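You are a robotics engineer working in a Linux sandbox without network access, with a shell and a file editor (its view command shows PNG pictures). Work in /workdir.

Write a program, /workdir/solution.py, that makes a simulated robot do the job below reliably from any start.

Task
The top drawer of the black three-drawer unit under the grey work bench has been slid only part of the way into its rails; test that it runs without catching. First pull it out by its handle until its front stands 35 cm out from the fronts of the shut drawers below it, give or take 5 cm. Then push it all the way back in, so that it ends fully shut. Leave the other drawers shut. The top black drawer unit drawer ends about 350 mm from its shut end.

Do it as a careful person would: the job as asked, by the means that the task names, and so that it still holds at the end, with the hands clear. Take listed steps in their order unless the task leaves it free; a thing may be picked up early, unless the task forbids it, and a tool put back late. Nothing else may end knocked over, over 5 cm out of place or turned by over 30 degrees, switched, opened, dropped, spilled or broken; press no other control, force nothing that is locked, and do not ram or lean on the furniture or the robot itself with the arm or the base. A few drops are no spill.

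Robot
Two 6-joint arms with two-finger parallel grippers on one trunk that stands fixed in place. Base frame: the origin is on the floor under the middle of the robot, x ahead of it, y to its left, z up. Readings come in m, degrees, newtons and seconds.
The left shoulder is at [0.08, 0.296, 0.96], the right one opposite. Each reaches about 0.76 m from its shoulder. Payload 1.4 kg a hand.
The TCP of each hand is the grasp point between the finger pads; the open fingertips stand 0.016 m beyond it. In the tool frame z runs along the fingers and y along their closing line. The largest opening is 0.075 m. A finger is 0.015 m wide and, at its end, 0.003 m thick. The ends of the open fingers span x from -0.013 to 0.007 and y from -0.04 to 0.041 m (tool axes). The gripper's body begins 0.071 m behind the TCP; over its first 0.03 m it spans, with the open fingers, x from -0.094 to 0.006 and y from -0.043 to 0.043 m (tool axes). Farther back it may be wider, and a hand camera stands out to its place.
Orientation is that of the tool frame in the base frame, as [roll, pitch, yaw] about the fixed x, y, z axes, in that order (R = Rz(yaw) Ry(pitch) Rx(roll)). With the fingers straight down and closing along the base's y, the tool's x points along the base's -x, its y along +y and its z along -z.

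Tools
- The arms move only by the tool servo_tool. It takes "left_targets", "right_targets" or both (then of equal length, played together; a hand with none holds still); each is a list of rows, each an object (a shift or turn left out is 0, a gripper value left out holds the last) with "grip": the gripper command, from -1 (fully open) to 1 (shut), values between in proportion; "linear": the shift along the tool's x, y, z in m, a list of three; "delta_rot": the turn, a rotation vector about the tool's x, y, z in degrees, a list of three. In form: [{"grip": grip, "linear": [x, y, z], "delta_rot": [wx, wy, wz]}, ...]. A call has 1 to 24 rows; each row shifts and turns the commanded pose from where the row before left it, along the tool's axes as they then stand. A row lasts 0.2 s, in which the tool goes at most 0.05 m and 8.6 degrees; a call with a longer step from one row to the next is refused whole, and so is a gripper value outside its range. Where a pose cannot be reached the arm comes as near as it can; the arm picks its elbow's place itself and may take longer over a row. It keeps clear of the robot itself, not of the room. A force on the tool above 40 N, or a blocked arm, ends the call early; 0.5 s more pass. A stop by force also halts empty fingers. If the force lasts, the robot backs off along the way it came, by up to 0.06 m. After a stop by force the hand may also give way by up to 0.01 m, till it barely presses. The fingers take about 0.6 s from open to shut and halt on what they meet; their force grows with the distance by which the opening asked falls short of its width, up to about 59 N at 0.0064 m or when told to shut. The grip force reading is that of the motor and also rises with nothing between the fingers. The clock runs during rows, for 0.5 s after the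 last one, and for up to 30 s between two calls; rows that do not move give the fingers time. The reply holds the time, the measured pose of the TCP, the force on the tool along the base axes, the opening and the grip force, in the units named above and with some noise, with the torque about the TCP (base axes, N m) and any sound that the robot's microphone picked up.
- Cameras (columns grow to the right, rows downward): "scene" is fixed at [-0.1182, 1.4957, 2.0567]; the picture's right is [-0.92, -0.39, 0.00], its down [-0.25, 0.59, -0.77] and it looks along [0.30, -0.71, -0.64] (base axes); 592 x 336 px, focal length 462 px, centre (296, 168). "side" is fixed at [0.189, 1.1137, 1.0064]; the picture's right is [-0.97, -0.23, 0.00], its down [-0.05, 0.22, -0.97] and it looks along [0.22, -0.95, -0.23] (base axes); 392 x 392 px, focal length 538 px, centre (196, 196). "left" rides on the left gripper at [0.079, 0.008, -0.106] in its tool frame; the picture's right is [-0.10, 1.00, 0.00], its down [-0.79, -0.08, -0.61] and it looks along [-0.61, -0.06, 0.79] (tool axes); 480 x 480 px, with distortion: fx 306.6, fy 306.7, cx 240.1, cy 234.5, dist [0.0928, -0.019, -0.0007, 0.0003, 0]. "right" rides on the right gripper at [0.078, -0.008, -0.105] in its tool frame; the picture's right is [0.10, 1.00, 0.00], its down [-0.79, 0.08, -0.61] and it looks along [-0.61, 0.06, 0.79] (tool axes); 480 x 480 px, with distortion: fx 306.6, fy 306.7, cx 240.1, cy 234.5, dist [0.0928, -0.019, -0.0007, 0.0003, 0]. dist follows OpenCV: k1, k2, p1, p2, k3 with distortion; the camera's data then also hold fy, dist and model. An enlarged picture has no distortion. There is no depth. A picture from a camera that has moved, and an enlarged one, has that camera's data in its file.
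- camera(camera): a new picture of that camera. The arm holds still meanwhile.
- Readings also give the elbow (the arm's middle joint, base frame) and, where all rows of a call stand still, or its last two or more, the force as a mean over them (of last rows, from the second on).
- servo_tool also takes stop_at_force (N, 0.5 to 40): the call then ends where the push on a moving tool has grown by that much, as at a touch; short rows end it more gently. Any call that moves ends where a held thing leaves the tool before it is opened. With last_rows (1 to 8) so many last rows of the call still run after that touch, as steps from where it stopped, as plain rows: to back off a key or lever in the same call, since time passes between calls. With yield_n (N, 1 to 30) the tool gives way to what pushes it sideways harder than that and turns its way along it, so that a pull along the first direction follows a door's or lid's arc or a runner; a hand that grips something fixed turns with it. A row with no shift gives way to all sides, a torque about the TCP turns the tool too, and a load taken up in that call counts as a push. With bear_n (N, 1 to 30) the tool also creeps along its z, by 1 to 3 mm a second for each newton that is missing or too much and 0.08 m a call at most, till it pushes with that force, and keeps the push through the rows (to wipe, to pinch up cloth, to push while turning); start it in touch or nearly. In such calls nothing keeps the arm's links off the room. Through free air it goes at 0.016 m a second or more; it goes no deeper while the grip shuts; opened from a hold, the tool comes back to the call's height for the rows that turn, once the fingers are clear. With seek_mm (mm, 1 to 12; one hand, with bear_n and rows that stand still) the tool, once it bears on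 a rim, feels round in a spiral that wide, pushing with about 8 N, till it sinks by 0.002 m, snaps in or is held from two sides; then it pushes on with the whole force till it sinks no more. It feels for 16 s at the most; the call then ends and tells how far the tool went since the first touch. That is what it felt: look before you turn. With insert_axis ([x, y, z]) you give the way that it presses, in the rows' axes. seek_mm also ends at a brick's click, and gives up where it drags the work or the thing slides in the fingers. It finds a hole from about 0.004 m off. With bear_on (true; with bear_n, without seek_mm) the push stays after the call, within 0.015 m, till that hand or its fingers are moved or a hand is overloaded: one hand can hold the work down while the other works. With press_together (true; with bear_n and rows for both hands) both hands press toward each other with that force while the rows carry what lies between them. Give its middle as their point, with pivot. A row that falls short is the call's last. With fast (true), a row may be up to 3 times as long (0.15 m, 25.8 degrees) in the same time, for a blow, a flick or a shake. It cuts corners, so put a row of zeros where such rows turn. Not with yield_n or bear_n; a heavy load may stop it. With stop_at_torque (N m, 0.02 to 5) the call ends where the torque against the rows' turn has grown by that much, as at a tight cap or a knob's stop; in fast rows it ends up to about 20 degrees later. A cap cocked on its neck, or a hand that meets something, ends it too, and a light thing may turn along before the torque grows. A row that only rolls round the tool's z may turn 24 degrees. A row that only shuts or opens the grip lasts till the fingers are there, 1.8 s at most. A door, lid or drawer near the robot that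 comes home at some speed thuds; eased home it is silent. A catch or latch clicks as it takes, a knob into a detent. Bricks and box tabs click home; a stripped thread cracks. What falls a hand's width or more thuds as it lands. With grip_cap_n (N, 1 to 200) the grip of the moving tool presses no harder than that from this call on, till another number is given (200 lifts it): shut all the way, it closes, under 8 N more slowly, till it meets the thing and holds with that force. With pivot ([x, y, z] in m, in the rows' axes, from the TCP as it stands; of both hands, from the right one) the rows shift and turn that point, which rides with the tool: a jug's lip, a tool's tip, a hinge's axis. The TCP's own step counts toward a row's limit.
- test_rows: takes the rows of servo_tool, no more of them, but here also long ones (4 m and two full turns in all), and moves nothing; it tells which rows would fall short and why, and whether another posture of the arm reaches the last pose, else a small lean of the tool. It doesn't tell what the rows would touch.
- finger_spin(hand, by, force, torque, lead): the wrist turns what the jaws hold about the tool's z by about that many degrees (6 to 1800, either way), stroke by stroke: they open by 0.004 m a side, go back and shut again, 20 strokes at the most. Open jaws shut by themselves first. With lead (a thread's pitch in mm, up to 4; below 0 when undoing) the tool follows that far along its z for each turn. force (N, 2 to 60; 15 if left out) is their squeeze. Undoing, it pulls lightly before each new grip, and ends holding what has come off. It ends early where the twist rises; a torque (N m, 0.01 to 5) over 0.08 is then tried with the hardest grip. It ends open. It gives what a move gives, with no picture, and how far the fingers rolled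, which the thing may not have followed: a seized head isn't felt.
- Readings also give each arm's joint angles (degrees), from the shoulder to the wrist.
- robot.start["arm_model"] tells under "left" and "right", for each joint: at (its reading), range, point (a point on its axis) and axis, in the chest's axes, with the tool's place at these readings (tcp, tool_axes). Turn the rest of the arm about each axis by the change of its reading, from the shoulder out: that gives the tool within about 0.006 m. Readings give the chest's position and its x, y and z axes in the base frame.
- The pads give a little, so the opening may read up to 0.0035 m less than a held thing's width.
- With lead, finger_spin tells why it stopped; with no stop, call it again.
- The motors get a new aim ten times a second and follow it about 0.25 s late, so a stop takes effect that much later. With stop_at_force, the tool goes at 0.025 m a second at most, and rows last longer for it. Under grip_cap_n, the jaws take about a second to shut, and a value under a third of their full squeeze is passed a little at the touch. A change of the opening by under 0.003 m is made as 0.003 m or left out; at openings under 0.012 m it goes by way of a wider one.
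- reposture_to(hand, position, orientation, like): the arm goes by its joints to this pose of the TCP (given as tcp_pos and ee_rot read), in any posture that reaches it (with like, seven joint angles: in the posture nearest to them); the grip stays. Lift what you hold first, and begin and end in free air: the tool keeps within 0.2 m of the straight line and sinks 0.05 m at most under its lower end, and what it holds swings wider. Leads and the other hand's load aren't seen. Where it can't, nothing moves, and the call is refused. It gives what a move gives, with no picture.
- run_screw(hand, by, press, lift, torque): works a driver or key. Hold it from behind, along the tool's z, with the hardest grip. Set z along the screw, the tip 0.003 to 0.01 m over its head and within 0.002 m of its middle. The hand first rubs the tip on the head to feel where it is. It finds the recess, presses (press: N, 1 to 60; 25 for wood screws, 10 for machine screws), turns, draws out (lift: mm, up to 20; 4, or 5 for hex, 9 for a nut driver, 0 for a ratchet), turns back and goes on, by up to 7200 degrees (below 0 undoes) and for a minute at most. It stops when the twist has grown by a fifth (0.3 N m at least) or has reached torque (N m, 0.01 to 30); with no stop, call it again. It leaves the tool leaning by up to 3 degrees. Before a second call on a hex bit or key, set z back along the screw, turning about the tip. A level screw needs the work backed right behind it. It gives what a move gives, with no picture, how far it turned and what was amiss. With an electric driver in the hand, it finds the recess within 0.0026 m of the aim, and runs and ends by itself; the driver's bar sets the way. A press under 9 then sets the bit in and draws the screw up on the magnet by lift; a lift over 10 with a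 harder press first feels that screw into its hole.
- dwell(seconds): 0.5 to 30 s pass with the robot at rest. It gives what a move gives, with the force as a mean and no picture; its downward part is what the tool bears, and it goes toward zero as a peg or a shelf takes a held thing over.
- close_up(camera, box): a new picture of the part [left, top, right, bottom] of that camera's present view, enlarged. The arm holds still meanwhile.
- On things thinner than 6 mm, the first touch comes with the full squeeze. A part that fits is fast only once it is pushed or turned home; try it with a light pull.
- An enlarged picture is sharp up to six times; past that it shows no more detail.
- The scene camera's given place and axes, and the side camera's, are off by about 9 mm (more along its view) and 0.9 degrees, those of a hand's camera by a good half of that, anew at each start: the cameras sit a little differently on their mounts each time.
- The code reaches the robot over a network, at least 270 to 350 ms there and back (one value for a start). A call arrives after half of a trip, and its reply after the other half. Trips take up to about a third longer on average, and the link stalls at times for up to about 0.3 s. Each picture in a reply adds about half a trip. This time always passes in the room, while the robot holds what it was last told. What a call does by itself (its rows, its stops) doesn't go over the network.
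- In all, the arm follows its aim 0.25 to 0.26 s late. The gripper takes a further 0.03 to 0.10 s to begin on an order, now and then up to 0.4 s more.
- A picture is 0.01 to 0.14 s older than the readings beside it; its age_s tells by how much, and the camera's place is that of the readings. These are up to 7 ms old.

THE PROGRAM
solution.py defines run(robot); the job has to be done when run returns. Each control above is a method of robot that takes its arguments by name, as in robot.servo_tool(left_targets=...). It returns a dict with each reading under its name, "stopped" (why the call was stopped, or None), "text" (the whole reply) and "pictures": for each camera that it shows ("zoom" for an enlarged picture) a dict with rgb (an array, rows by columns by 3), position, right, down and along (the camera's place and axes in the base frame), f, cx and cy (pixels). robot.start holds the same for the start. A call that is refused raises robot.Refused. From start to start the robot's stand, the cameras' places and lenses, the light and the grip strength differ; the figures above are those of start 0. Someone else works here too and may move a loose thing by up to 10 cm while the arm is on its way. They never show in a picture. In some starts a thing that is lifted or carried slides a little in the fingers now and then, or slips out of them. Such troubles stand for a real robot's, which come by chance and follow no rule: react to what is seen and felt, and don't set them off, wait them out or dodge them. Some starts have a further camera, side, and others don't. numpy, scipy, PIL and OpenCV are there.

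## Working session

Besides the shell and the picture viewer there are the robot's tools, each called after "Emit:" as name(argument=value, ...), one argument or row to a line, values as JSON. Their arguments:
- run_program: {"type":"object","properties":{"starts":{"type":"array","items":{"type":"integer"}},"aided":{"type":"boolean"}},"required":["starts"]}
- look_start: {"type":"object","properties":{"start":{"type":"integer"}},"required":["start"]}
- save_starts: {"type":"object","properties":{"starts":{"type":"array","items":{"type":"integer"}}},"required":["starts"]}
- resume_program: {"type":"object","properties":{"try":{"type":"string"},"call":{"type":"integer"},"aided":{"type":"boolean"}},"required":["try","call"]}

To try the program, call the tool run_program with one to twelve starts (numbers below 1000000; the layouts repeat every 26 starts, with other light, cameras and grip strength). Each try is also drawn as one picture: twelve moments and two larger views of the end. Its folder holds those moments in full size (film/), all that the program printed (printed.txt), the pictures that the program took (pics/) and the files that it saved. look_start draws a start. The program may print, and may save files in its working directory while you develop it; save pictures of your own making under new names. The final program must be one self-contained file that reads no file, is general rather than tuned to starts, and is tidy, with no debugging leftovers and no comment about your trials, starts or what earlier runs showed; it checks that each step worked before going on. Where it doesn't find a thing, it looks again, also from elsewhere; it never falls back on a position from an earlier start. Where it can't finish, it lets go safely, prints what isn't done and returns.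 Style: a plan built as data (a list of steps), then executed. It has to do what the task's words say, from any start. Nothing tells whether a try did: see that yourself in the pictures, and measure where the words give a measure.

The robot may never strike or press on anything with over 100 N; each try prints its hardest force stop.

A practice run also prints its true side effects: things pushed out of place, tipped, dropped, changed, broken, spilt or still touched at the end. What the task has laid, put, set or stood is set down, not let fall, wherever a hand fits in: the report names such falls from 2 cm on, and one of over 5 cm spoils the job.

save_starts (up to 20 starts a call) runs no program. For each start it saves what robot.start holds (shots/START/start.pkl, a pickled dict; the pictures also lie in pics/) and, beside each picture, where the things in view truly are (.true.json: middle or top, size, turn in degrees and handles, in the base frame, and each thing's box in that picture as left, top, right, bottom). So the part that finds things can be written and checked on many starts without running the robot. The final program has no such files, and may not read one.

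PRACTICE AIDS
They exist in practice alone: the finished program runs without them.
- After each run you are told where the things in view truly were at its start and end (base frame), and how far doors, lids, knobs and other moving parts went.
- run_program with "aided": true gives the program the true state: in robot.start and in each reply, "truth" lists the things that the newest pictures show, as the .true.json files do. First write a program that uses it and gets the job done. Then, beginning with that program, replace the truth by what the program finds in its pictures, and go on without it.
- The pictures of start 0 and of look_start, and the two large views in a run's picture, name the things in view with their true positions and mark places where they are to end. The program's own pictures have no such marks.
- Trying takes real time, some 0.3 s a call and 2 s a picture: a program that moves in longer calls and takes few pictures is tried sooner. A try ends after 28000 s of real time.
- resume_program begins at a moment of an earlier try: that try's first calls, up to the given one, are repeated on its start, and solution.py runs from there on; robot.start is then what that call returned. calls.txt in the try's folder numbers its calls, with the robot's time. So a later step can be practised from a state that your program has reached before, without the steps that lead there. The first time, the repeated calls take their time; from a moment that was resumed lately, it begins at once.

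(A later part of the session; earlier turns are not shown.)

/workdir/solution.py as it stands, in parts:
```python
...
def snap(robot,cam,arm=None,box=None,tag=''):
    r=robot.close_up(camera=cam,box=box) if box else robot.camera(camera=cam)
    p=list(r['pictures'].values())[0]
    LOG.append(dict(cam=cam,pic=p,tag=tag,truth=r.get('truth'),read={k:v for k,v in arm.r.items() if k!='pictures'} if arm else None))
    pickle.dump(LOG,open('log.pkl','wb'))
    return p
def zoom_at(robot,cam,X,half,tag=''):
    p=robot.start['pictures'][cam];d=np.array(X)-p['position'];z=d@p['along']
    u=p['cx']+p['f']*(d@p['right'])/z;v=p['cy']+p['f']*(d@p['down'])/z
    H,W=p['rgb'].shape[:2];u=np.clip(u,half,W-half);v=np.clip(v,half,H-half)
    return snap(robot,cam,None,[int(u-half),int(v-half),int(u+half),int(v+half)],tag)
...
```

Emit:
run_program(
  starts=[7,1,3,5,9,10,14,17],
  aided=true,
)

```text
start 7: the program ran to its end; ended at 41 s after 34 calls; force stops 0; side effects: drawers drawer3 is still touched; picture: runs/008_start7/film.png
truly, at the start (base frame, m): top black drawer unit drawer middle [0.664, 0.02, 0.571], slid to 0.2 (shut 0.0, open 0.485); masking tape middle [0.628, -0.03, 0.565], turned -90.0 degrees
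truly, at the end (base frame, m): top black drawer unit drawer middle [0.526, 0.02, 0.571], slid to 0.3379 (shut 0.0, open 0.485); masking tape middle [0.49, -0.03, 0.565], turned -90.0 degrees
truly, parts that move: top black drawer unit drawer slides from 0 (shut) to 485 (open) mm: 200 at the start, 199.5 to 337.9 on the way, 337.9 at the end
.] [-0.3  0.1 -0.4] F [0.4, 0.0, -0.1] w 0.0 39.6 [ -5.  11.   0. 107.  62.  90.  -5.] None {}
A0 10.1 p [0.3117 0.0495 0.8936] err [-1. -1.  1.] [-0.4  0.2  0.4] F [-3.2, 4.8, -0.5] w 0.0605 0.0 [ 58.  29.   0.  93.  59. 111. -30.] None {}
A1 12.3 p [0.3517 0.05   0.7736] err [-2.  0.  5.] [-0.3  0.2 -0.1] F [-3.0, 5.4, 3.2] w 0.0605 0.0 [ 53.  45.   0.  96.  38. 111. -35.] None {}
A2 14.4 p [0.3832 0.0502 0.6684] err [-4.  0.  4.] [-0.1  0.1 -0. ] F [-4.2, 3.2, 2.8] w 0.0605 0.1 [ 50.  64.   0.  88.  26. 111. -39.] None {}
via 16.3 p [0.3242 0.053  0.6628] err [-3.  3. -5.] [ 0.6  0.9 -0.2] F [2.7, -3.2, -3.2] w 0.0 42.2 [ 56.  61.   0.  98.  22. 111. -32.] None {}
B0 17.7 p [0.3261 0.0498 0.5919] err [-1. -0.  4.] [-0.2  0.4  0. ] F [-2.5, 3.3, 4.1] w 0.0 42.4 [ 56.  74.   0.  91.  15. 111. -32.] None {}
B1 19.4 p [0.3263 0.048  0.5412] err [-1. -2.  3.] [-0.2  0.4  0. ] F [-2.6, 3.1, 6.0] w 0.0 41.9 [ 56.  84.   0.  83.  13. 111. -32.] None {}
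up 21.8 p [0.3283 0.048  0.6644] err [ 1. -2. -4.] [ 0.1  0.5 -0.2] F [2.3, -3.3, -3.6] w 0.0 42.9 [ 56.  61.   0.  97.  22. 111. -32.] None {}
hover 23.2 p [0.3975 0.0361 0.6413] err [ 1. -4.  6.] [-0.  -0.5 -0. ] F [-3.1, 2.9, 4.7] w 0.0381 0.1 [ 47.  64.   0.  95.   9. 104. -44.] None {}
at 25.9 p [0.4107 0.0393 0.5932] err [-1. -1.  5.] [ 0.2 -0.4  0.1] F [-1.6, 1.2, 2.2] w 0.0381 0.1 [ 46.  74.   0.  87.   6. 103. -46.] None {}
shut 27.4 p [0.4073 0.0395 0.5912] err [-5. -1.  3.] [-0.3  0.8  0.5] F [-2.5, 2.0, 3.8] w 0.0119 55.3 [ 46.  74.   0.  87.   7. 102. -45.] None {}
every row is in reach
pull dip 71 30.2 p [0.3745 0.0356 0.5915] err [13. -4.  0.] [-1.6 -1.8  0.2] F [6.2, -2.1, -4.7] w 0.0119 55.1 [ 50.  71.   0.  97.  -3. 105. -42.] None {}
pull dip 74 33.1 p [0.3315 0.0346 0.5906] err [20. -1. -1.] [-0.7 -3.4  0.6] F [5.4, -0.3, -4.6] w 0.0119 54.9 [ 55.  69.   0. 103.  -4. 106. -36.] None {}
pull dip 75 36.1 p [0.2793 0.0341 0.5907] err [17. -1.  0.] [-0.4 -4.2  0.7] F [5.7, -0.6, -5.7] w 0.0119 55.3 [ 62.  67.   0. 109.  -6. 106. -29.] None {}
pull dip 82 39.1 p [0.2604 0.0339 0.591 ] err [22. -0.  0.] [-0.2 -5.7  0.5] F [6.2, -1.0, -4.8] w 0.0117 54.5 [ 62.  66.   0. 109.  -2. 102. -28.] None {}
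pull dip 78 40.4 p [0.2604 0.034  0.5909] err [27.  0. -0.] [-0.2 -1.2  0.5] F [6.0, 0.1, -4.5] w 0.0117 55.2 [ 62.  66.   0. 109.  -2. 102. -28.] None {'left hand out of reach, approached as far as the arm can': "row 1 (row 1: the arm would meet the robot's body; short by 0.005 m and 5.0 degrees)"}
abort

start 1: the program ran to its end; ended at 97 s after 80 calls; force stops 0; side effects: none; picture: runs/008_start1/film.png
truly, at the start (base frame, m): top black drawer unit drawer middle [0.614, -0.03, 0.571], slid to 0.2 (shut 0.0, open 0.485); masking tape middle [0.578, -0.08, 0.565], turned -90.0 degrees
truly, at the end (base frame, m): top black drawer unit drawer middle [0.814, -0.03, 0.571], slid to 0.0001 (shut 0.0, open 0.485); masking tape middle [0.778, -0.08, 0.565], turned -90.0 degrees
truly, parts that move: top black drawer unit drawer slides from 0 (shut) to 485 (open) mm: 200 at the start, -0 to 348.6 on the way, 0.1 at the end; middle black drawer unit drawer slides from 0 (shut) to 485 (open) mm: 0 at the start, 0 to 0 on the way, 0 at the end
92.   0.  71. -30. 122. -60.] None {}
home 91.0 p [ 0.5567 -0.0514  0.5885] err [-22.  -1.  -0.] [ 1.3 -0.3 -6.4] F [1.8, 1.9, 1.0] w 0.0118 51.9 [ 40.  93.   0.  67. -25. 126. -58.] stopped in row 9 (right hand): the force on the tool changed by as much as was asked; the commanded pose now lies on the row's line, as far along as the tool got {'stopped in row 9 (right hand)': "the force on the tool changed by as much as was asked; the commanded pose now lies on the row's line, as far along as the tool got"}
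OPEN home -0.0012999999999999678
open 92.3 p [ 0.556  -0.0514  0.5872] err [-1.  0. -1.] [-0.6  0.3  1. ] F [0.7, 2.3, -1.3] w 0.0337 0.0 [ 40.  93.   0.  68. -26. 125. -60.] None {}
back 94.6 p [ 0.4754 -0.0569  0.6388] err [-0. -5. -8.] [-1.4  1.7  1.6] F [1.5, 1.0, -2.3] w 0.0337 0.0 [ 46.  75.   0.  98. -33. 129. -54.] None {}
check 96.3 p [ 0.4213 -0.0702  0.628 ] err [ -1. -10.  -5.] [-1.5  1.   1.4] F [0.6, -1.4, -1.8] w 0.0 40.3 [ 48.  71.   0.  91.   5. 122. -44.] None {}

start 3: the program ran to its end; ended at 85 s after 55 calls; force stops 0; side effects: none; picture: runs/008_start3/film.png
truly, at the start (base frame, m): top black drawer unit drawer middle [0.714, 0.02, 0.571], slid to 0.2 (shut 0.0, open 0.485); masking tape middle [0.678, -0.03, 0.565], turned -90.0 degrees
truly, at the end (base frame, m): top black drawer unit drawer middle [0.914, 0.02, 0.571], slid to 0.0002 (shut 0.0, open 0.485); masking tape middle [0.878, -0.03, 0.565], turned -90.0 degrees
truly, parts that move: top black drawer unit drawer slides from 0 (shut) to 485 (open) mm: 200 at the start, -0 to 345.4 on the way, 0.2 at the end; middle black drawer unit drawer slides from 0 (shut) to 485 (open) mm: 0 at the start, 0 to 0 on the way, 0 at the end
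100.   0.  52. -30.  88. -72.] None {}
home 78.1 p [0.6607 0.042  0.5911] err [-7.  0.  2.] [-2.2  1.5  2.4] F [-1.8, 1.1, 2.7] w 0.0116 58.2 [ 26. 101.   0.  49. -28.  88. -72.] stopped in row 6 (left hand): the force on the tool changed by as much as was asked; the commanded pose now lies on the row's line, as far along as the tool got {'heard': 'click', 'stopped in row 6 (left hand)': "the force on the tool changed by as much as was asked; the commanded pose now lies on the row's line, as far along as the tool got"}
OPEN home -0.0011999999999999234
open 79.4 p [0.6606 0.0417 0.5912] err [-0. -0.  0.] [ 0.3 -0.1 -0.2] F [-2.6, 0.4, 2.5] w 0.0338 0.1 [ 26. 101.   0.  49. -28.  88. -72.] None {}
back 81.8 p [0.576  0.0466 0.639 ] err [ -4.   5. -11.] [ 1.1  1.  -0.8] F [3.5, -0.9, -4.0] w 0.0338 0.1 [ 31.  78.   0.  92. -47.  91. -70.] None {}
check 84.1 p [0.5247 0.0512 0.6363] err [3. 1. 3.] [-0.2  0.1 -0.6] F [-1.5, 1.8, 1.8] w 0.0 44.8 [ 40.  83.   0.  60.  20. 119. -51.] None {}

start 5: the program ran to its end; ended at 62 s after 78 calls; force stops 1, the hardest at 46 N; side effects: drawers drawer3 is still touched; picture: runs/008_start5/film.png
truly, at the start (base frame, m): top black drawer unit drawer middle [0.614, -0.03, 0.571], slid to 0.2 (shut 0.0, open 0.485); masking tape middle [0.578, -0.08, 0.565], turned -90.0 degrees
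truly, at the end (base frame, m): top black drawer unit drawer middle [0.49, -0.03, 0.571], slid to 0.3244 (shut 0.0, open 0.485); masking tape middle [0.454, -0.08, 0.565], turned -90.0 degrees
truly, parts that move: top black drawer unit drawer slides from 0 (shut) to 485 (open) mm: 200 at the start, 199 to 326.1 on the way, 324.4 at the end
7] err [-2.  0.  1.] [ 0.4  0.3 -0.1] F [-2.5, -2.4, 3.1] w 0.0598 0.1 [ 54.  60.   0. 100.  20. 111. -34.] None {}
via 16.7 p [ 0.2754 -0.0631  0.6643] err [-2. -3. -4.] [-0.6  1.   0.2] F [3.9, 3.8, -5.4] w 0.0 39.9 [ 62.  57.   0. 108.  19. 111. -26.] None {}
B0 18.2 p [ 0.2765 -0.0599  0.5909] err [-0.  0.  3.] [0.3 0.4 0.2] F [-0.9, -2.1, 3.3] w 0.0 39.6 [ 62.  71.   0. 101.  10. 111. -26.] None {}
B1 20.1 p [ 0.2773 -0.0579  0.5409] err [0. 2. 3.] [0.4 0.4 0.1] F [-0.9, -1.7, 3.2] w 0.0 38.8 [ 62.  81.   0.  93.   8. 111. -26.] None {}
up 22.5 p [ 0.2764 -0.0597  0.6638] err [-1.  0. -4.] [-0.1  0.7  0.1] F [0.9, 2.1, -3.3] w 0.0 39.1 [ 62.  57.   0. 108.  18. 111. -26.] None {}
hover 24.1 p [ 0.3455 -0.0469  0.6403] err [-1.  3.  5.] [-0.1 -0.6  0. ] F [-3.4, -2.4, 4.5] w 0.038 0.1 [ 52.  59.   0. 107.   2. 105. -40.] None {}
at 26.9 p [ 0.361  -0.0487  0.5928] err [-1.  1.  5.] [-0.1 -0.4  0. ] F [-2.5, -1.8, 3.0] w 0.038 0.0 [ 50.  69.   0. 100.  -2. 104. -42.] None {}
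shut 28.2 p [ 0.3548 -0.0497  0.5902] err [-7.  0.  2.] [ 0.6  1.  -2.7] F [-0.6, 2.8, 2.7] w 0.0119 50.9 [ 50.  70.   0. 100.  -0. 103. -39.] None {}
every row is in reach
pull dip 71 31.4 p [ 0.3232 -0.046   0.5903] err [11.  4.  0.] [ 2.2 -2.  -2.4] F [5.7, 0.6, -2.5] w 0.0119 51.0 [ 55.  68.   0. 108.  -9. 106. -34.] None {}
pull dip 76 34.9 p [ 0.2804 -0.0451  0.5892] err [18.  1. -1.] [ 1.3 -4.5 -2.8] F [4.6, 0.2, -3.4] w 0.0119 51.1 [ 60.  67.   0. 112.  -8. 106. -28.] None {}
pull dip 90 40.8 p [ 0.2426 -0.0438  0.5888] err [31.  1. -0.] [ 0.3 -7.6 -2.4] F [5.6, -0.8, 0.7] w 0.0119 50.7 [ 61.  66.   0. 111.   0.  96. -26.] None {}
pull dip 104 48.4 p [ 0.2186 -0.0438  0.5884] err [46.  0. -0.] [  0.4 -12.6  -1.7] F [-3.6, -22.0, 9.8] w 0.0119 51.2 [ 61.  66.   0. 110.   4.  89. -27.] None {}
pull dip 109 54.9 p [ 0.2177 -0.0422  0.5887] err [61.  2.  0.] [  0.8 -16.3  -1. ] F [-4.8, -32.4, 19.2] w 0.0121 51.0 [ 61.  66.   0. 109.   5.  88. -28.] None {}
pull dip 114 61.6 p [ 0.2236 -0.0457  0.5899] err [82. -3.  1.] [ -0.3 -23.8  -1.8] F [-0.3, -1.1, 0.9] w 0.0119 51.1 [ 61.  66.   0. 110.   5.  90. -27.] stopped in row 3 (right hand): the force on the tool passed its limit at 46 N (the readings are from after the stop); the commanded pose is now the measured one {'stops so far': '1, the hardest at 46 N', 'stopped in row 3 (right hand)': 'the force on the tool passed its limit at 46 N (the readings are from after the stop); the commanded pose is now the measured one'}
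abort

start 9: the program ran to its end; ended at 79 s after 55 calls; force stops 0; side effects: none; picture: runs/008_start9/film.png
truly, at the start (base frame, m): top black drawer unit drawer middle [0.714, 0.02, 0.571], slid to 0.2 (shut 0.0, open 0.485); masking tape middle [0.678, -0.03, 0.565], turned -90.0 degrees
truly, at the end (base frame, m): top black drawer unit drawer middle [0.914, 0.02, 0.571], slid to 0.0001 (shut 0.0, open 0.485); masking tape middle [0.878, -0.03, 0.565], turned -90.0 degrees
truly, parts that move: top black drawer unit drawer slides from 0 (shut) to 485 (open) mm: 200 at the start, -0 to 345.3 on the way, 0.1 at the end; middle black drawer unit drawer slides from 0 (shut) to 485 (open) mm: 0 at the start, 0 to 0 on the way, 0 at the end
. 100.   0.  52. -30.  88. -74.] None {}
home 72.3 p [0.6643 0.0433 0.5917] err [-5.  1.  2.] [-0.4  0.7  1.3] F [-4.4, 1.3, 2.7] w 0.0115 53.6 [ 26. 101.   0.  48. -27.  88. -74.] stopped in row 7 (left hand): the force on the tool changed by as much as was asked; the commanded pose now lies on the row's line, as far along as the tool got {'heard': 'click', 'stopped in row 7 (left hand)': "the force on the tool changed by as much as was asked; the commanded pose now lies on the row's line, as far along as the tool got"}
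OPEN home -0.0042999999999999705
open 73.5 p [0.6642 0.0429 0.5917] err [-0. -0.  0.] [ 0.   0.  -0.2] F [-1.6, 0.3, 1.3] w 0.0335 0.1 [ 26. 101.   0.  48. -27.  88. -74.] None {}
back 75.7 p [0.5807 0.0479 0.6394] err [ -3.   5. -11.] [ 0.6  1.  -0.7] F [1.2, 0.6, -3.5] w 0.0335 0.0 [ 30.  79.   0.  91. -46.  90. -72.] None {}
check 78.0 p [0.5239 0.0503 0.6356] err [2. 0. 3.] [-0.7  0.2 -0.7] F [0.7, 1.4, 1.0] w 0.0 41.6 [ 40.  82.   0.  60.  20. 119. -51.] None {}

start 10: the program ran to its end; ended at 88 s after 75 calls; force stops 0; side effects: none; picture: runs/008_start10/film.png
truly, at the start (base frame, m): top black drawer unit drawer middle [0.614, -0.03, 0.571], slid to 0.2 (shut 0.0, open 0.485); masking tape middle [0.578, -0.08, 0.565], turned -90.0 degrees
truly, at the end (base frame, m): top black drawer unit drawer middle [0.814, -0.03, 0.571], slid to 0.0002 (shut 0.0, open 0.485); masking tape middle [0.778, -0.08, 0.565], turned -90.0 degrees
truly, parts that move: top black drawer unit drawer slides from 0 (shut) to 485 (open) mm: 200 at the start, -0 to 352.2 on the way, 0.2 at the end; middle black drawer unit drawer slides from 0 (shut) to 485 (open) mm: 0 at the start, 0 to 0 on the way, 0 at the end
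. -30. 121. -66.] None {'heard': 'click'}
home 82.3 p [ 0.5631 -0.046   0.5861] err [-14.   1.  -0.] [-1.1  1.1  0.7] F [-1.2, -1.7, 0.7] w 0.0118 60.2 [ 39.  94.   0.  68. -30. 121. -66.] stopped in row 5 (right hand): the force on the tool changed by as much as was asked; the commanded pose now lies on the row's line, as far along as the tool got {'stopped in row 5 (right hand)': "the force on the tool changed by as much as was asked; the commanded pose now lies on the row's line, as far along as the tool got"}
OPEN home 0.0007999999999999674
open 83.8 p [ 0.5643 -0.0448  0.5878] err [1. 1. 2.] [ 0.5 -0.7  0. ] F [0.5, 1.1, -1.0] w 0.0336 0.0 [ 39.  94.   0.  68. -31. 121. -66.] None {}
back 86.1 p [ 0.479  -0.0498  0.6354] err [-3. -4. -9.] [ 0.4 -0.2 -0.5] F [4.2, 2.7, -7.3] w 0.0336 0.2 [ 46.  77.   0.  99. -40. 127. -60.] None {}
check 87.7 p [ 0.4194 -0.0655  0.6265] err [-3. -6. -7.] [ 0.2 -1.  -0.7] F [-0.9, -1.1, -1.9] w 0.0 45.6 [ 48.  72.   0.  91.   4. 122. -41.] None {}

start 14: the program ran to its end; ended at 85 s after 65 calls; force stops 0; side effects: none; picture: runs/008_start14/film.png
truly, at the start (base frame, m): top black drawer unit drawer middle [0.664, 0.02, 0.571], slid to 0.2 (shut 0.0, open 0.485); masking tape middle [0.628, -0.03, 0.565], turned -90.0 degrees
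truly, at the end (base frame, m): top black drawer unit drawer middle [0.864, 0.02, 0.571], slid to 0.0001 (shut 0.0, open 0.485); masking tape middle [0.828, -0.03, 0.565], turned -90.0 degrees
truly, parts that move: top black drawer unit drawer slides from 0 (shut) to 485 (open) mm: 200 at the start, -0 to 344.6 on the way, 0.1 at the end; middle black drawer unit drawer slides from 0 (shut) to 485 (open) mm: 0 at the start, 0 to 0 on the way, 0 at the end
8.   0.  52. -19. 118. -65.] None {}
home 79.5 p [0.6103 0.0412 0.5946] err [-11.  -1.   1.] [-1.7  0.3  1.2] F [0.6, -1.5, -1.3] w 0.0111 58.0 [ 36.  99.   0.  50. -17. 119. -65.] stopped in row 4 (left hand): the force on the tool changed by as much as was asked; the commanded pose now lies on the row's line, as far along as the tool got {'heard': 'click', 'stopped in row 4 (left hand)': "the force on the tool changed by as much as was asked; the commanded pose now lies on the row's line, as far along as the tool got"}
OPEN home -0.0007999999999999674
open 80.8 p [0.6099 0.0415 0.5941] err [-0.  0. -1.] [ 0.1  0.1 -0. ] F [3.4, -2.7, -2.5] w 0.0342 0.0 [ 36.  99.   0.  50. -17. 119. -65.] None {}
back 83.1 p [0.5275 0.0459 0.6449] err [-2.  5. -8.] [ 0.7  1.  -0.2] F [3.5, -1.9, -4.7] w 0.0342 0.1 [ 42.  77.   0.  89. -31. 122. -61.] None {}
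check 84.8 p [0.4754 0.0515 0.6366] err [3. 1. 4.] [-0.5 -0.8 -0.4] F [-3.2, 4.6, 3.6] w 0.0 43.6 [ 44.  76.   0.  76.  12. 121. -47.] None {}

start 17: the program ran to its end; ended at 82 s after 55 calls; force stops 0; side effects: none; picture: runs/008_start17/film.png
truly, at the start (base frame, m): top black drawer unit drawer middle [0.714, -0.03, 0.571], slid to 0.2 (shut 0.0, open 0.485); masking tape middle [0.678, -0.08, 0.565], turned -90.0 degrees
truly, at the end (base frame, m): top black drawer unit drawer middle [0.914, -0.03, 0.571], slid to 0.0001 (shut 0.0, open 0.485); masking tape middle [0.878, -0.08, 0.565], turned -90.0 degrees
truly, parts that move: top black drawer unit drawer slides from 0 (shut) to 485 (open) mm: 200 at the start, -0 to 345 on the way, 0.1 at the end; middle black drawer unit drawer slides from 0 (shut) to 485 (open) mm: 0 at the start, 0 to 0 on the way, 0 at the end
6. -30.  87. -75.] None {}
home 75.7 p [ 0.6684 -0.0495  0.6001] err [2. 1. 6.] [-0.2 -0.2 -1. ] F [-0.5, -0.8, 1.4] w 0.0112 57.2 [ 25.  99.   0.  50. -27.  87. -75.] stopped in row 9 (right hand): the force on the tool changed by as much as was asked; the commanded pose now lies on the row's line, as far along as the tool got {'heard': 'click', 'stopped in row 9 (right hand)': "the force on the tool changed by as much as was asked; the commanded pose now lies on the row's line, as far along as the tool got"}
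OPEN home -0.008000000000000007
open 76.9 p [ 0.6685 -0.0492  0.6005] err [0. 0. 0.] [ 0.  -0.1  0.1] F [-1.6, -0.7, 1.6] w 0.0342 0.1 [ 25.  99.   0.  50. -27.  87. -75.] None {}
back 79.1 p [ 0.5844 -0.0543  0.6492] err [ -3.  -5. -10.] [-0.4  0.8  0.5] F [4.0, 0.9, -4.6] w 0.0342 0.1 [ 29.  77.   0.  92. -46.  90. -73.] None {}
check 81.3 p [ 0.5238 -0.0605  0.6339] err [ 2. -1.  1.] [ 0.7 -0.2  0.6] F [-4.1, -5.7, 3.9] w 0.0 42.6 [ 40.  81.   0.  64.  16. 119. -52.] None {}
```

```bash
cd /workdir; cp solution.py collect.py; grep -n servo runs/008_start5/calls.txt | tail -5 | cut -c1-120; grep -h -E "^(shut|pull|relax)" runs/008_start{1,10}/printed.txt | cut -c1-170; cat common.txt > solution.py; cat >> solution.py <<'E'
def run(robot):
    print(robot.start['text'][:1200])
    robot.start['pictures']={c:snap(robot,c) for c in('scene','side','right')}
    zoom_at(robot,'side',[.25,-.04,.66],50);zoom_at(robot,'scene',[.25,-.02,.66],50);zoom_at(robot,'scene',[.2,-.02,.83],70)
    print(' '*1500)
E
```

```text
26:26 34.9 s servo_tool
35:35 40.8 s servo_tool
49:49 48.4 s servo_tool
63:63 54.9 s servo_tool
78:78 61.6 s servo_tool
shut 28.7 p [ 0.3554 -0.0488  0.5902] err [-7.  1.  2.] [ 1.   1.  -2.6] F [-3.4, -1.4, 4.4] w 0.012 52.0 [ 50.  70.   0. 100.  -1. 103. -39.] None {}
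pull dip 71 31.8 p [ 0.3264 -0.0454  0.5904] err [14.  3.  0.] [ 2.1 -2.4 -3. ] F [6.3, 2.1, -0.7] w 0.0118 51.7 [ 55.  68.   0. 107.  -9. 107. -34.] None {}
pull dip 74 35.0 p [ 0.2814 -0.0455  0.5901] err [19. -0. -0.] [ 1.3 -4.5 -3.3] F [6.3, -0.2, -0.5] w 0.0118 51.7 [ 61.  67.   0. 112.  -9. 107. -27.] None {}
pull dip 90 40.7 p [ 0.2426 -0.0455  0.592 ] err [31.  0.  2.] [-0.1 -8.  -3.1] F [4.2, -1.7, -0.1] w 0.0118 52.3 [ 61.  65.   0. 111.   1.  97. -26.] None {}
pull dip 104 48.3 p [ 0.2003 -0.0457  0.5944] err [27. -0.  2.] [-1.1 -7.1 -2.8] F [5.0, -1.6, 1.8] w 0.0118 52.0 [ 62.  66.   0. 108.  10.  84. -26.] None {}
relax 51.4 p [ 0.2023 -0.0461  0.5944] err [ 2. -0.  0.] [-0.8 -0.5 -3. ] F [2.0, 4.1, 0.3] w 0.0118 51.9 [ 61.  65.   0. 109.  10.  85. -26.] None {}
shut 27.9 p [ 0.3639 -0.0474  0.5923] err [2. 3. 4.] [ 0.1 -0.5  0.5] F [-0.8, -0.4, 1.9] w 0.0118 60.2 [ 50.  70.   0. 100.  -2. 104. -42.] None {}
pull dip 73 30.8 p [ 0.3271 -0.0459  0.5925] err [15.  1.  0.] [ 0.1 -2.6  1.2] F [3.5, -0.7, -3.9] w 0.0118 59.9 [ 55.  68.   0. 107.  -7. 106. -38.] None {}
pull dip 75 33.8 p [ 0.2796 -0.0463  0.593 ] err [18. -0.  0.] [-0.4 -4.   1.1] F [5.0, 0.4, -4.5] w 0.0118 59.8 [ 61.  66.   0. 112.  -8. 107. -31.] None {}
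pull dip 90 39.2 p [ 0.2445 -0.0478  0.5948] err [32. -2.  2.] [-1.2 -8.3  1.2] F [6.3, 1.7, -2.3] w 0.0118 60.2 [ 62.  65.   0. 111.   1.  98. -29.] None {}
pull dip 100 44.9 p [ 0.211  -0.0482  0.5964] err [32. -0.  2.] [-1.1 -7.9  1.1] F [4.3, -2.3, 3.1] w 0.0118 60.3 [ 62.  64.   0. 110.   8.  88. -29.] None {}
relax 47.9 p [ 0.214  -0.0482  0.5958] err [ 3.  0. -1.] [-0.4 -0.8  0.6] F [0.5, 2.7, 0.0] w 0.0118 59.7 [ 62.  64.   0. 111.   6.  89. -29.] None {}
```

Emit:
resume_program(
  try="008_start5",
  call=49,
  aided=true,
)

```text
start 5: the program ran to its end; ended at 52 s after 6 calls; force stops 0; side effects: drawers drawer3 is still touched; picture: runs/009_start5/film.png
truly, at the start (base frame, m): top black drawer unit drawer middle [0.614, -0.03, 0.571], slid to 0.2 (shut 0.0, open 0.485); masking tape middle [0.578, -0.08, 0.565], turned -90.0 degrees
truly, at the end (base frame, m): top black drawer unit drawer middle [0.488, -0.03, 0.571], slid to 0.3261 (shut 0.0, open 0.485); masking tape middle [0.452, -0.08, 0.565], turned -90.0 degrees
truly, parts that move: top black drawer unit drawer slides from 0 (shut) to 485 (open) mm: 200 at the start, 199 to 326.1 on the way, 326.1 at the end
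clock: 48.4
left_tcp_pos: [0.3297, 0.3301, 0.9175]
left_ee_rot: [179.8, -0.2, -179.6]
left_force: [-1.3, -0.6, -0.8]
left_wrist_torque: [0.0, -0.03, 0.06]
left_grip_width: 0.0
left_grip_force: 39.7
left_joint angles: [-5.4, 11.2, 0.0, 106.7, 62.3, 90.2, -5.0]
left_elbow: [0.131, 0.3071, 1.219]
right_tcp_pos: [0.2187, -0.0436, 0.5884]
right_ee_rot: [179.0, 0.6, -91.6]
right_force: [-4.0, -23.0, 11.0]
right_wrist_torque: [5.33, -3.44, -0.11]
right_grip_width: 0.0119
right_grip_force: 50.9
right_joint angles: [61.4, 65.7, 0.0, 109.7, 4.5, 88.9, -26.9]
right_elbow: [0.185, -0.071, 1.069]
right joints allow a turn about the tool's z of: [150.0, 0.0]
chest position: [-0.0001, -0.0004, 0.96]
chest axes: [[1.0, 0.0, 0.0002], [0.0, 1.0, 0.0005], [-0.0002, -0.0005, 1.0]]
```

```bash
cd /workdir && ls && ls runs && cat common.txt && cat collect.py && cat vis.py && cat sheet.py
```

```text
collect.py
common.txt
ev.py
ev2.py
geo.py
kin.py
mont.py
pics
runs
sheet.py
shots
solution.py
start0
tools_show.py
vis.py
003_start1
004_start1
005_start0
005_start4
005_start8
006_start0
006_start4
006_start8
007_start12
007_start13
007_start2
007_start7
008_start1
008_start10
008_start14
008_start17
008_start3
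008_start5
008_start7
008_start9
009_start5
import numpy as np, pickle, cv2
from scipy.spatial.transform import Rotation as Rot
np.set_printoptions(precision=4,suppress=True,linewidth=200)
def rot(e): return Rot.from_euler('xyz',e,degrees=True).as_matrix()
def pose(r,h): return np.array(r[h+'_tcp_pos']),rot(r[h+'_ee_rot'])
def tool(dip,swing,xs):
    z=np.array([np.cos(np.radians(dip)),0,-np.sin(np.radians(dip))]);x=np.array([0,xs,0.]);y=np.cross(z,x)
    return np.c_[x,y,z]@Rot.from_euler('y',-swing,degrees=True).as_matrix()
def rows(p0,R0,p1,R1,step=0.03,turn=7,n=None):
    w=Rot.from_matrix(R0.T@R1).as_rotvec()
    n=n or int(max(1,np.ceil(np.linalg.norm(p1-p0)/step),np.ceil(np.degrees(np.linalg.norm(w))/turn)))
    out=[];R=R0
    for i in range(n):
        out.append({'linear':(R.T@(p1-p0)/n).tolist(),'delta_rot':np.degrees(w/n).tolist()})
        R=R@Rot.from_rotvec(w/n).as_matrix()
    return out
def brief(r,h,tag=''):
    print(tag,r['clock'],r[h+'_tcp_pos'],r[h+'_ee_rot'],'F',r[h+'_force'],'w',r[h+'_grip_width'],r[h+'_grip_force'],r[h+'_joint angles'],r['stopped'],list(r['pictures']))
class Arm:
    def __init__(s,robot,h):
        s.robot=robot;s.h=h;s.r=robot.start;s.p,s.R=pose(s.r,h)
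    def go(s,p,R,grip=None,step=0.03,turn=7,tag='',**kw):
        p=np.array(p,float);rs=rows(s.p,s.R,p,R,step,turn)
        if grip is not None: rs[0]['grip']=grip
        for i in range(0,len(rs),24):
            s.r=s.robot.servo_tool(**{s.h+'_targets':rs[i:i+24]},**kw)
            if s.r['stopped']:break
        s.p,s.R=p,R
        mp,mR=pose(s.r,s.h)
        extra={k:v for k,v in s.r.items() if not k.startswith(('left_','right_','chest')) and k not in('text','pictures','truth','clock','stopped') and 'allow' not in k}
        print(tag,s.r['clock'],'p',mp,'err',((mp-p)*1000).round(0),np.degrees(Rot.from_matrix(mR@R.T).as_rotvec()).round(1),'F',s.r[s.h+'_force'],'w',s.r[s.h+'_grip_width'],s.r[s.h+'_grip_force'],np.round(s.r[s.h+'_joint angles']),s.r['stopped'],extra)
        if s.r['stopped'] or any('out of reach' in k for k in s.r): raise StopIteration
        return s.r
LOG=[]
def snap(robot,cam,arm=None,box=None,tag=''):
    r=robot.close_up(camera=cam,box=box) if box else robot.camera(camera=cam)
    p=list(r['pictures'].values())[0]
    LOG.append(dict(cam=cam,pic=p,tag=tag,truth=r.get('truth'),read={k:v for k,v in arm.r.items() if k!='pictures'} if arm else None))
    pickle.dump(LOG,open('log.pkl','wb'))
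    return p
def zoom_at(robot,cam,X,half,tag=''):
    p=robot.start['pictures'][cam];d=np.array(X)-p['position'];z=d@p['along']
    u=p['cx']+p['f']*(d@p['right'])/z;v=p['cy']+p['f']*(d@p['down'])/z
    H,W=p['rgb'].shape[:2];u=np.clip(u,half,W-half);v=np.clip(v,half,H-half)
    return snap(robot,cam,None,[int(u-half),int(v-half),int(u+half),int(v+half)],tag)
import numpy as np, pickle, cv2
from scipy.spatial.transform import Rotation as Rot
np.set_printoptions(precision=4,suppress=True,linewidth=200)
def rot(e): return Rot.from_euler('xyz',e,degrees=True).as_matrix()
def pose(r,h): return np.array(r[h+'_tcp_pos']),rot(r[h+'_ee_rot'])
def tool(dip,swing,xs):
    z=np.array([np.cos(np.radians(dip)),0,-np.sin(np.radians(dip))]);x=np.array([0,xs,0.]);y=np.cross(z,x)
    return np.c_[x,y,z]@Rot.from_euler('y',-swing,degrees=True).as_matrix()
def rows(p0,R0,p1,R1,step=0.03,turn=7,n=None):
    w=Rot.from_matrix(R0.T@R1).as_rotvec()
    n=n or int(max(1,np.ceil(np.linalg.norm(p1-p0)/step),np.ceil(np.degrees(np.linalg.norm(w))/turn)))
    out=[];R=R0
    for i in range(n):
        out.append({'linear':(R.T@(p1-p0)/n).tolist(),'delta_rot':np.degrees(w/n).tolist()})
        R=R@Rot.from_rotvec(w/n).as_matrix()
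    return out
def brief(r,h,tag=''):
    print(tag,r['clock'],r[h+'_tcp_pos'],r[h+'_ee_rot'],'F',r[h+'_force'],'w',r[h+'_grip_width'],r[h+'_grip_force'],r[h+'_joint angles'],r['stopped'],list(r['pictures']))
class Arm:
    def __init__(s,robot,h):
        s.robot=robot;s.h=h;s.r=robot.start;s.p,s.R=pose(s.r,h)
    def go(s,p,R,grip=None,step=0.03,turn=7,tag='',**kw):
        p=np.array(p,float);rs=rows(s.p,s.R,p,R,step,turn)
        if grip is not None: rs[0]['grip']=grip
        for i in range(0,len(rs),24):
            s.r=s.robot.servo_tool(**{s.h+'_targets':rs[i:i+24]},**kw)
            if s.r['stopped']:break
        s.p,s.R=p,R
        mp,mR=pose(s.r,s.h)
        extra={k:v for k,v in s.r.items() if not k.startswith(('left_','right_','chest')) and k not in('text','pictures','truth','clock','stopped') and 'allow' not in k}
        print(tag,s.r['clock'],'p',mp,'err',((mp-p)*1000).round(0),np.degrees(Rot.from_matrix(mR@R.T).as_rotvec()).round(1),'F',s.r[s.h+'_force'],'w',s.r[s.h+'_grip_width'],s.r[s.h+'_grip_force'],np.round(s.r[s.h+'_joint angles']),s.r['stopped'],extra)
        if s.r['stopped'] or any('out of reach' in k for k in s.r): raise StopIteration
        return s.r
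LOG=[]
def snap(robot,cam,arm=None,box=None,tag=''):
    r=robot.close_up(camera=cam,box=box) if box else robot.camera(camera=cam)
    p=list(r['pictures'].values())[0]
    LOG.append(dict(cam=cam,pic=p,tag=tag,truth=r.get('truth'),read={k:v for k,v in arm.r.items() if k!='pictures'} if arm else None))
    pickle.dump(LOG,open('log.pkl','wb'))
    return p
def zoom_at(robot,cam,X,half,tag=''):
    p=robot.start['pictures'][cam];d=np.array(X)-p['position'];z=d@p['along']
    u=p['cx']+p['f']*(d@p['right'])/z;v=p['cy']+p['f']*(d@p['down'])/z
    H,W=p['rgb'].shape[:2];u=np.clip(u,half,W-half);v=np.clip(v,half,H-half)
    return snap(robot,cam,None,[int(u-half),int(v-half),int(u+half),int(v+half)],tag)
def run(robot):
    try: run2(robot)
    except StopIteration: print('abort')
def feasible(a,p,R,extra):
    t=a.robot.test_rows(**{a.h+'_targets':rows(a.p,a.R,p,R,n=3)+rows(p,R,p+extra,R,n=1)})
    if not hasattr(a,'said') and 'fall short' not in t['text']: a.said=1;print(t['text'])
    return 'fall short' not in t['text']
def dipof(R,s):
    y=R[:,1]*s
    return np.degrees(np.arctan2(y[0],y[2]))
def run2(robot):
    H=np.array(robot.start['truth'][0]['handles'][0])
    h,o,s=('left','right',1) if H[1]>0 else ('right','left',-1)
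    a=Arm(robot,h);b=Arm(robot,o)
    Rs=Rot.from_euler('y',-8,degrees=True).as_matrix()@rot([180,0,180])
    b.go([0.34,-s*0.12,0.86],Rs,grip=1,tag='S');a.go([0.34,s*0.12,0.86],Rs,grip=1,tag='S')
    snap(robot,o,b,tag='S');snap(robot,h,a,tag='S')
    b.go([0.33,-s*0.33,0.92],rot([180,0,180]),tag='park')
    sw=0 if H[0]<0.43 else 25
    G=H+[0,s*0.02,0]
    R0=tool(72,0,s)
    RL=tool(72,-12,s);up=-R0[:,2];V=H+[0,s*0.03,0]
    for k,d in enumerate((0.32,0.19,0.08)):
        a.go(V+up*d,RL,tag=f'A{k}',grip=-0.6);snap(robot,h,a,tag=f'A{k}')
    a.go(V+[-0.085,0,0.08],RL,tag='via',grip=1)
    a.go(V+[-0.085,0,0.0],RL,tag='B0');snap(robot,h,a,tag='B0')
    a.go(V+[-0.085,0,-0.05],RL,tag='B1');snap(robot,h,a,tag='B1')
    a.go(V+[-0.085,0,0.08],RL,tag='up')
    R=tool(72,sw,s);up=-R0[:,2]
    a.go(G+up*0.05,R,grip=0,tag='hover');snap(robot,h,a,tag='hover')
    a.go(G,R,step=0.008,tag='at')
    a.go(G,R,grip=1,tag='shut')
    if a.r[h+'_grip_width']<0.004: return
    u=np.array([-1.,0,0]);g0=pose(a.r,h)[0]
    opening=lambda:0.2+(pose(a.r,h)[0]-g0)@u
    def chunk(goal,tag,**kw):
        mp,mR=pose(a.r,h)
        step=np.clip(goal-opening(),-0.05,0.05);lag=(a.p-mp)@u;tl=dipof(a.R,s)-dipof(mR,s)
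        p=mp+u*(step+lag);d=np.interp(opening()+step,[0.05,0.2],[36,72])+tl
        for k in range(0,45,2):
            if feasible(a,p,tool(d+k,sw,s),u*0.003): break
        else: raise StopIteration
        a.go(p,tool(d+k,sw,s),step=0.006,tag=f'{tag} dip {d+k:.0f}',**kw)
    for i in range(10):
        if opening()>0.347: break
        chunk(0.352,'pull')
    snap(robot,h,a,tag='out');print('OPEN loaded',opening(),LOG[-1]['truth'][0]['now'])
    if sw==0: zoom_at(robot,'side',G+[-.15,0,.07],60)
    mp,mR=pose(a.r,h);a.go(mp,tool(dipof(mR,s),sw,s),step=0.006,turn=2,tag='relax');print('OPEN relaxed',opening())
    a.go(a.p,a.R,grip=0.35,tag='loose');print('OPEN loose',opening())
    a.go(a.p,a.R,grip=1,tag='regrip');snap(robot,h,a,tag='out2');print('OPEN regrip',opening(),LOG[-1]['truth'][0]['now'])
    for i in range(14):
        if opening()<0.055: break
        chunk(0.045,'push',stop_at_force=25)
    click=False
    for i in range(8):
        before=opening()
        try: a.go(a.p-u*0.012,a.R,step=0.0015,tag='home',stop_at_force=18)
        except StopIteration: a.p=a.p+u*((pose(a.r,h)[0]-a.p)@u)
        click|='click' in a.r.get('heard','')
        if click and a.r['stopped']: break
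    print('OPEN home',opening())
    a.p,a.R=pose(a.r,h)
    a.go(a.p,a.R,grip=0.1,tag='open')
    a.go(a.p-0.1*tool(36,0,s)[:,2],a.R,tag='back',step=0.015)
    a.go(H+[0.06,s*0.03,0.045],tool(58,-12,s),tag='check',grip=1);snap(robot,h,a,tag='check')
    print(' '*1500)
from collections import namedtuple
import cv2
import numpy as np
from scipy import ndimage

BAR_LENGTH, BAR_RADIUS, POST_SPAN = 0.160, 0.006, 0.128
Sighting = namedtuple("Sighting", "eye ends score")


def project(picture, points):
    """Pixel columns and rows of base-frame points."""
    rays = points - picture["position"]
    depth = np.maximum(rays @ picture["along"], 1e-3)
    x = np.clip(rays @ picture["right"] / depth, -1.3, 1.3)
    y = np.clip(rays @ picture["down"] / depth, -1.3, 1.3)
    k1, k2, p1, p2, k3 = picture.get("dist", np.zeros(5))
    r2 = x * x + y * y
    gain = 1 + r2 * (k1 + r2 * (k2 + r2 * k3))
    u = x * gain + 2 * p1 * x * y + p2 * (r2 + 2 * x * x)
    v = y * gain + 2 * p2 * x * y + p1 * (r2 + 2 * y * y)
    return picture["cx"] + picture["f"] * u, picture["cy"] + picture.get("fy", picture["f"]) * v


def plan_view(picture, shade, origin, yaw, xs, ys):
    """The picture laid on the level plane through origin, and where that is in view."""
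    c, s = np.cos(yaw), np.sin(yaw)
    points = origin + xs[:, None, None] * [c, s, 0] + ys[None, :, None] * [-s, c, 0]
    u, v = (a.astype(np.float32) for a in project(picture, points))
    seen = (u >= 0) & (u <= shade.shape[1] - 1) & (v >= 0) & (v <= 0.72 * shade.shape[0])
    return cv2.remap(shade, u, v, cv2.INTER_LINEAR, borderMode=cv2.BORDER_REPLICATE), seen


def ridges(image, axis):
    """How clearly each cell is a thin bright line across this axis, from 0 to 1."""
    rise = [image - np.maximum(np.roll(image, k, axis), np.roll(image, -k, axis)) for k in (2, 4)]
    rise = np.maximum(np.maximum(*rise), 0)
    return rise / (rise + 0.25)


def match_handle(picture, shade, low, high):
    """Best fit of a bar on two posts with its middle in a box: score, middle and yaw."""
    cell, rim = 0.0025, 0.11
    half, post = round(BAR_LENGTH / 2 / cell), round(POST_SPAN / 2 / cell)
    xs = np.arange(low[0] - 0.04, high[0] + 0.04, cell)
    ys = np.arange(low[1] - rim, high[1] + rim, cell)
    inside = np.outer((xs >= low[0]) & (xs <= high[0]), (ys >= low[1]) & (ys <= high[1]))
    eye_z = picture["position"][2]
    best = (0.0, None, None)
    for drop in np.exp(np.arange(np.log(max(eye_z - high[2], 0.06)), np.log(eye_z - low[2]), 0.03)):
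        blur = max(0.6, 0.4 * cell * picture["f"] / drop)
        view, seen = plan_view(picture, cv2.GaussianBlur(shade, (0, 0), blur), np.array([0, 0, eye_z - drop]), 0, xs, ys)
        bars = ndimage.maximum_filter1d(ridges(cv2.blur(view, (5, 1)), 0), 3, 0) * seen
        posts = ndimage.maximum_filter1d(ridges(cv2.blur(view, (1, 3)), 1), 3, 1) * seen
        i, j = np.nonzero(inside & (bars > 0.25))
        if not len(i):
            continue
        for slope in np.arange(-0.21, 0.22, 0.03):
            def at(layer, back, along):
                return layer[np.minimum(i + round(back - slope * along), len(xs) - 1), j + along]
            bar = np.mean([at(bars, 0, k) for k in range(2 - half, half - 1, 4)], 0)
            legs = np.min([np.mean([at(posts, b, k) for b in (6, 8, 10)], 0) for k in (-post, post)], 0)
            beyond = np.mean([at(bars, 0, k) for k in (-half - 8, -half - 4, half + 4, half + 8)], 0)
            score = np.sqrt(np.maximum(bar - 0.7 * beyond, 0) * legs)
            score *= at(seen, 0, -half - 2) & at(seen, 0, half + 2)
            k = np.argmax(score)
            if score[k] > best[0]:
                best = (float(score[k]), np.array([xs[i[k]], ys[j[k]], eye_z - drop]), np.arctan(slope))
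    return best


def trace_ends(picture, shade, middle, yaw):
    """Sharpens a match to the two ends of the bar, on the level plane of the match."""
    cell = 0.0005
    xs, ys = np.arange(-60, 61) * cell, np.arange(-200, 201) * cell
    sight = (middle - picture["position"])[[0, 2]]
    rim = round(BAR_RADIUS * np.linalg.norm(sight) / abs(sight[1]) / cell)
    view, _ = plan_view(picture, shade, middle, yaw, xs, ys)
    shifts = []
    for side in (-1, 1):
        edge = np.abs(ndimage.gaussian_filter1d(view[:, np.abs(ys - side * 0.038) < 0.015].mean(1), 1.5, order=1))
        shifts.append(xs[np.argmax(np.roll(edge, rim) * np.roll(edge, -rim) * (np.abs(xs) < 0.8 * rim * cell))])
    middle = middle + np.mean(shifts) * np.array([np.cos(yaw), np.sin(yaw), 0])
    yaw -= np.clip((shifts[1] - shifts[0]) / 0.076, -0.04, 0.04)
    view, _ = plan_view(picture, shade, middle, yaw, xs[np.abs(xs) < 0.55 * rim * cell], ys)
    edge = np.abs(ndimage.gaussian_filter(np.exp(view), 2, order=(0, 1))).mean(0)
    reach = [ys[np.argmax(edge * (np.abs(ys - side * BAR_LENGTH / 2) < 0.012))] for side in (-1, 1)]
    return middle + np.outer(reach, [-np.sin(yaw), np.cos(yaw), 0])


def find_handle(picture, low, high):
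    shade = np.log(picture["rgb"].astype(np.float32).mean(2) + 10)
    score, middle, yaw = match_handle(picture, shade, low, high)
    if middle is None:
        return None
    return Sighting(picture["position"], trace_ends(picture, shade, middle, yaw), score)


def place(s):
    """Middle of the bar from one sighting, ranged by its length."""
    mid = s.ends.mean(0) - s.eye
    mid *= BAR_LENGTH / np.linalg.norm(s.ends[1] - s.ends[0])
    radial = mid * [1, 0, 1]
    return s.eye + mid + BAR_RADIUS * radial / np.linalg.norm(radial)
import pickle,cv2,numpy as np,sys
def sheet(ims,nc,out='/tmp/a.png',sz=400,g=.7):
    ims=[cv2.resize(i,(sz,sz)) for i in ims]
    while len(ims)%nc: ims.append(np.zeros_like(ims[0]))
    m=np.vstack([np.hstack(ims[i:i+nc]) for i in range(0,len(ims),nc)])
    cv2.imwrite(out,(255*(m/255)**g).astype('uint8'))
if __name__=='__main__':
    ims=[]
    for d in sys.argv[1:]:
        for l in pickle.load(open(d+'/log.pkl','rb')):
            im=l['pic']['rgb'][:,:,::-1].copy();cv2.putText(im,l['tag'],(5,25),0,.8,(0,255,255),2);ims.append(im)
            if l['cam']=='side': print(im.shape,{k:v for k,v in l['pic'].items() if k in('f','cx','cy')})
    sheet(ims,5,sz=380)
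```

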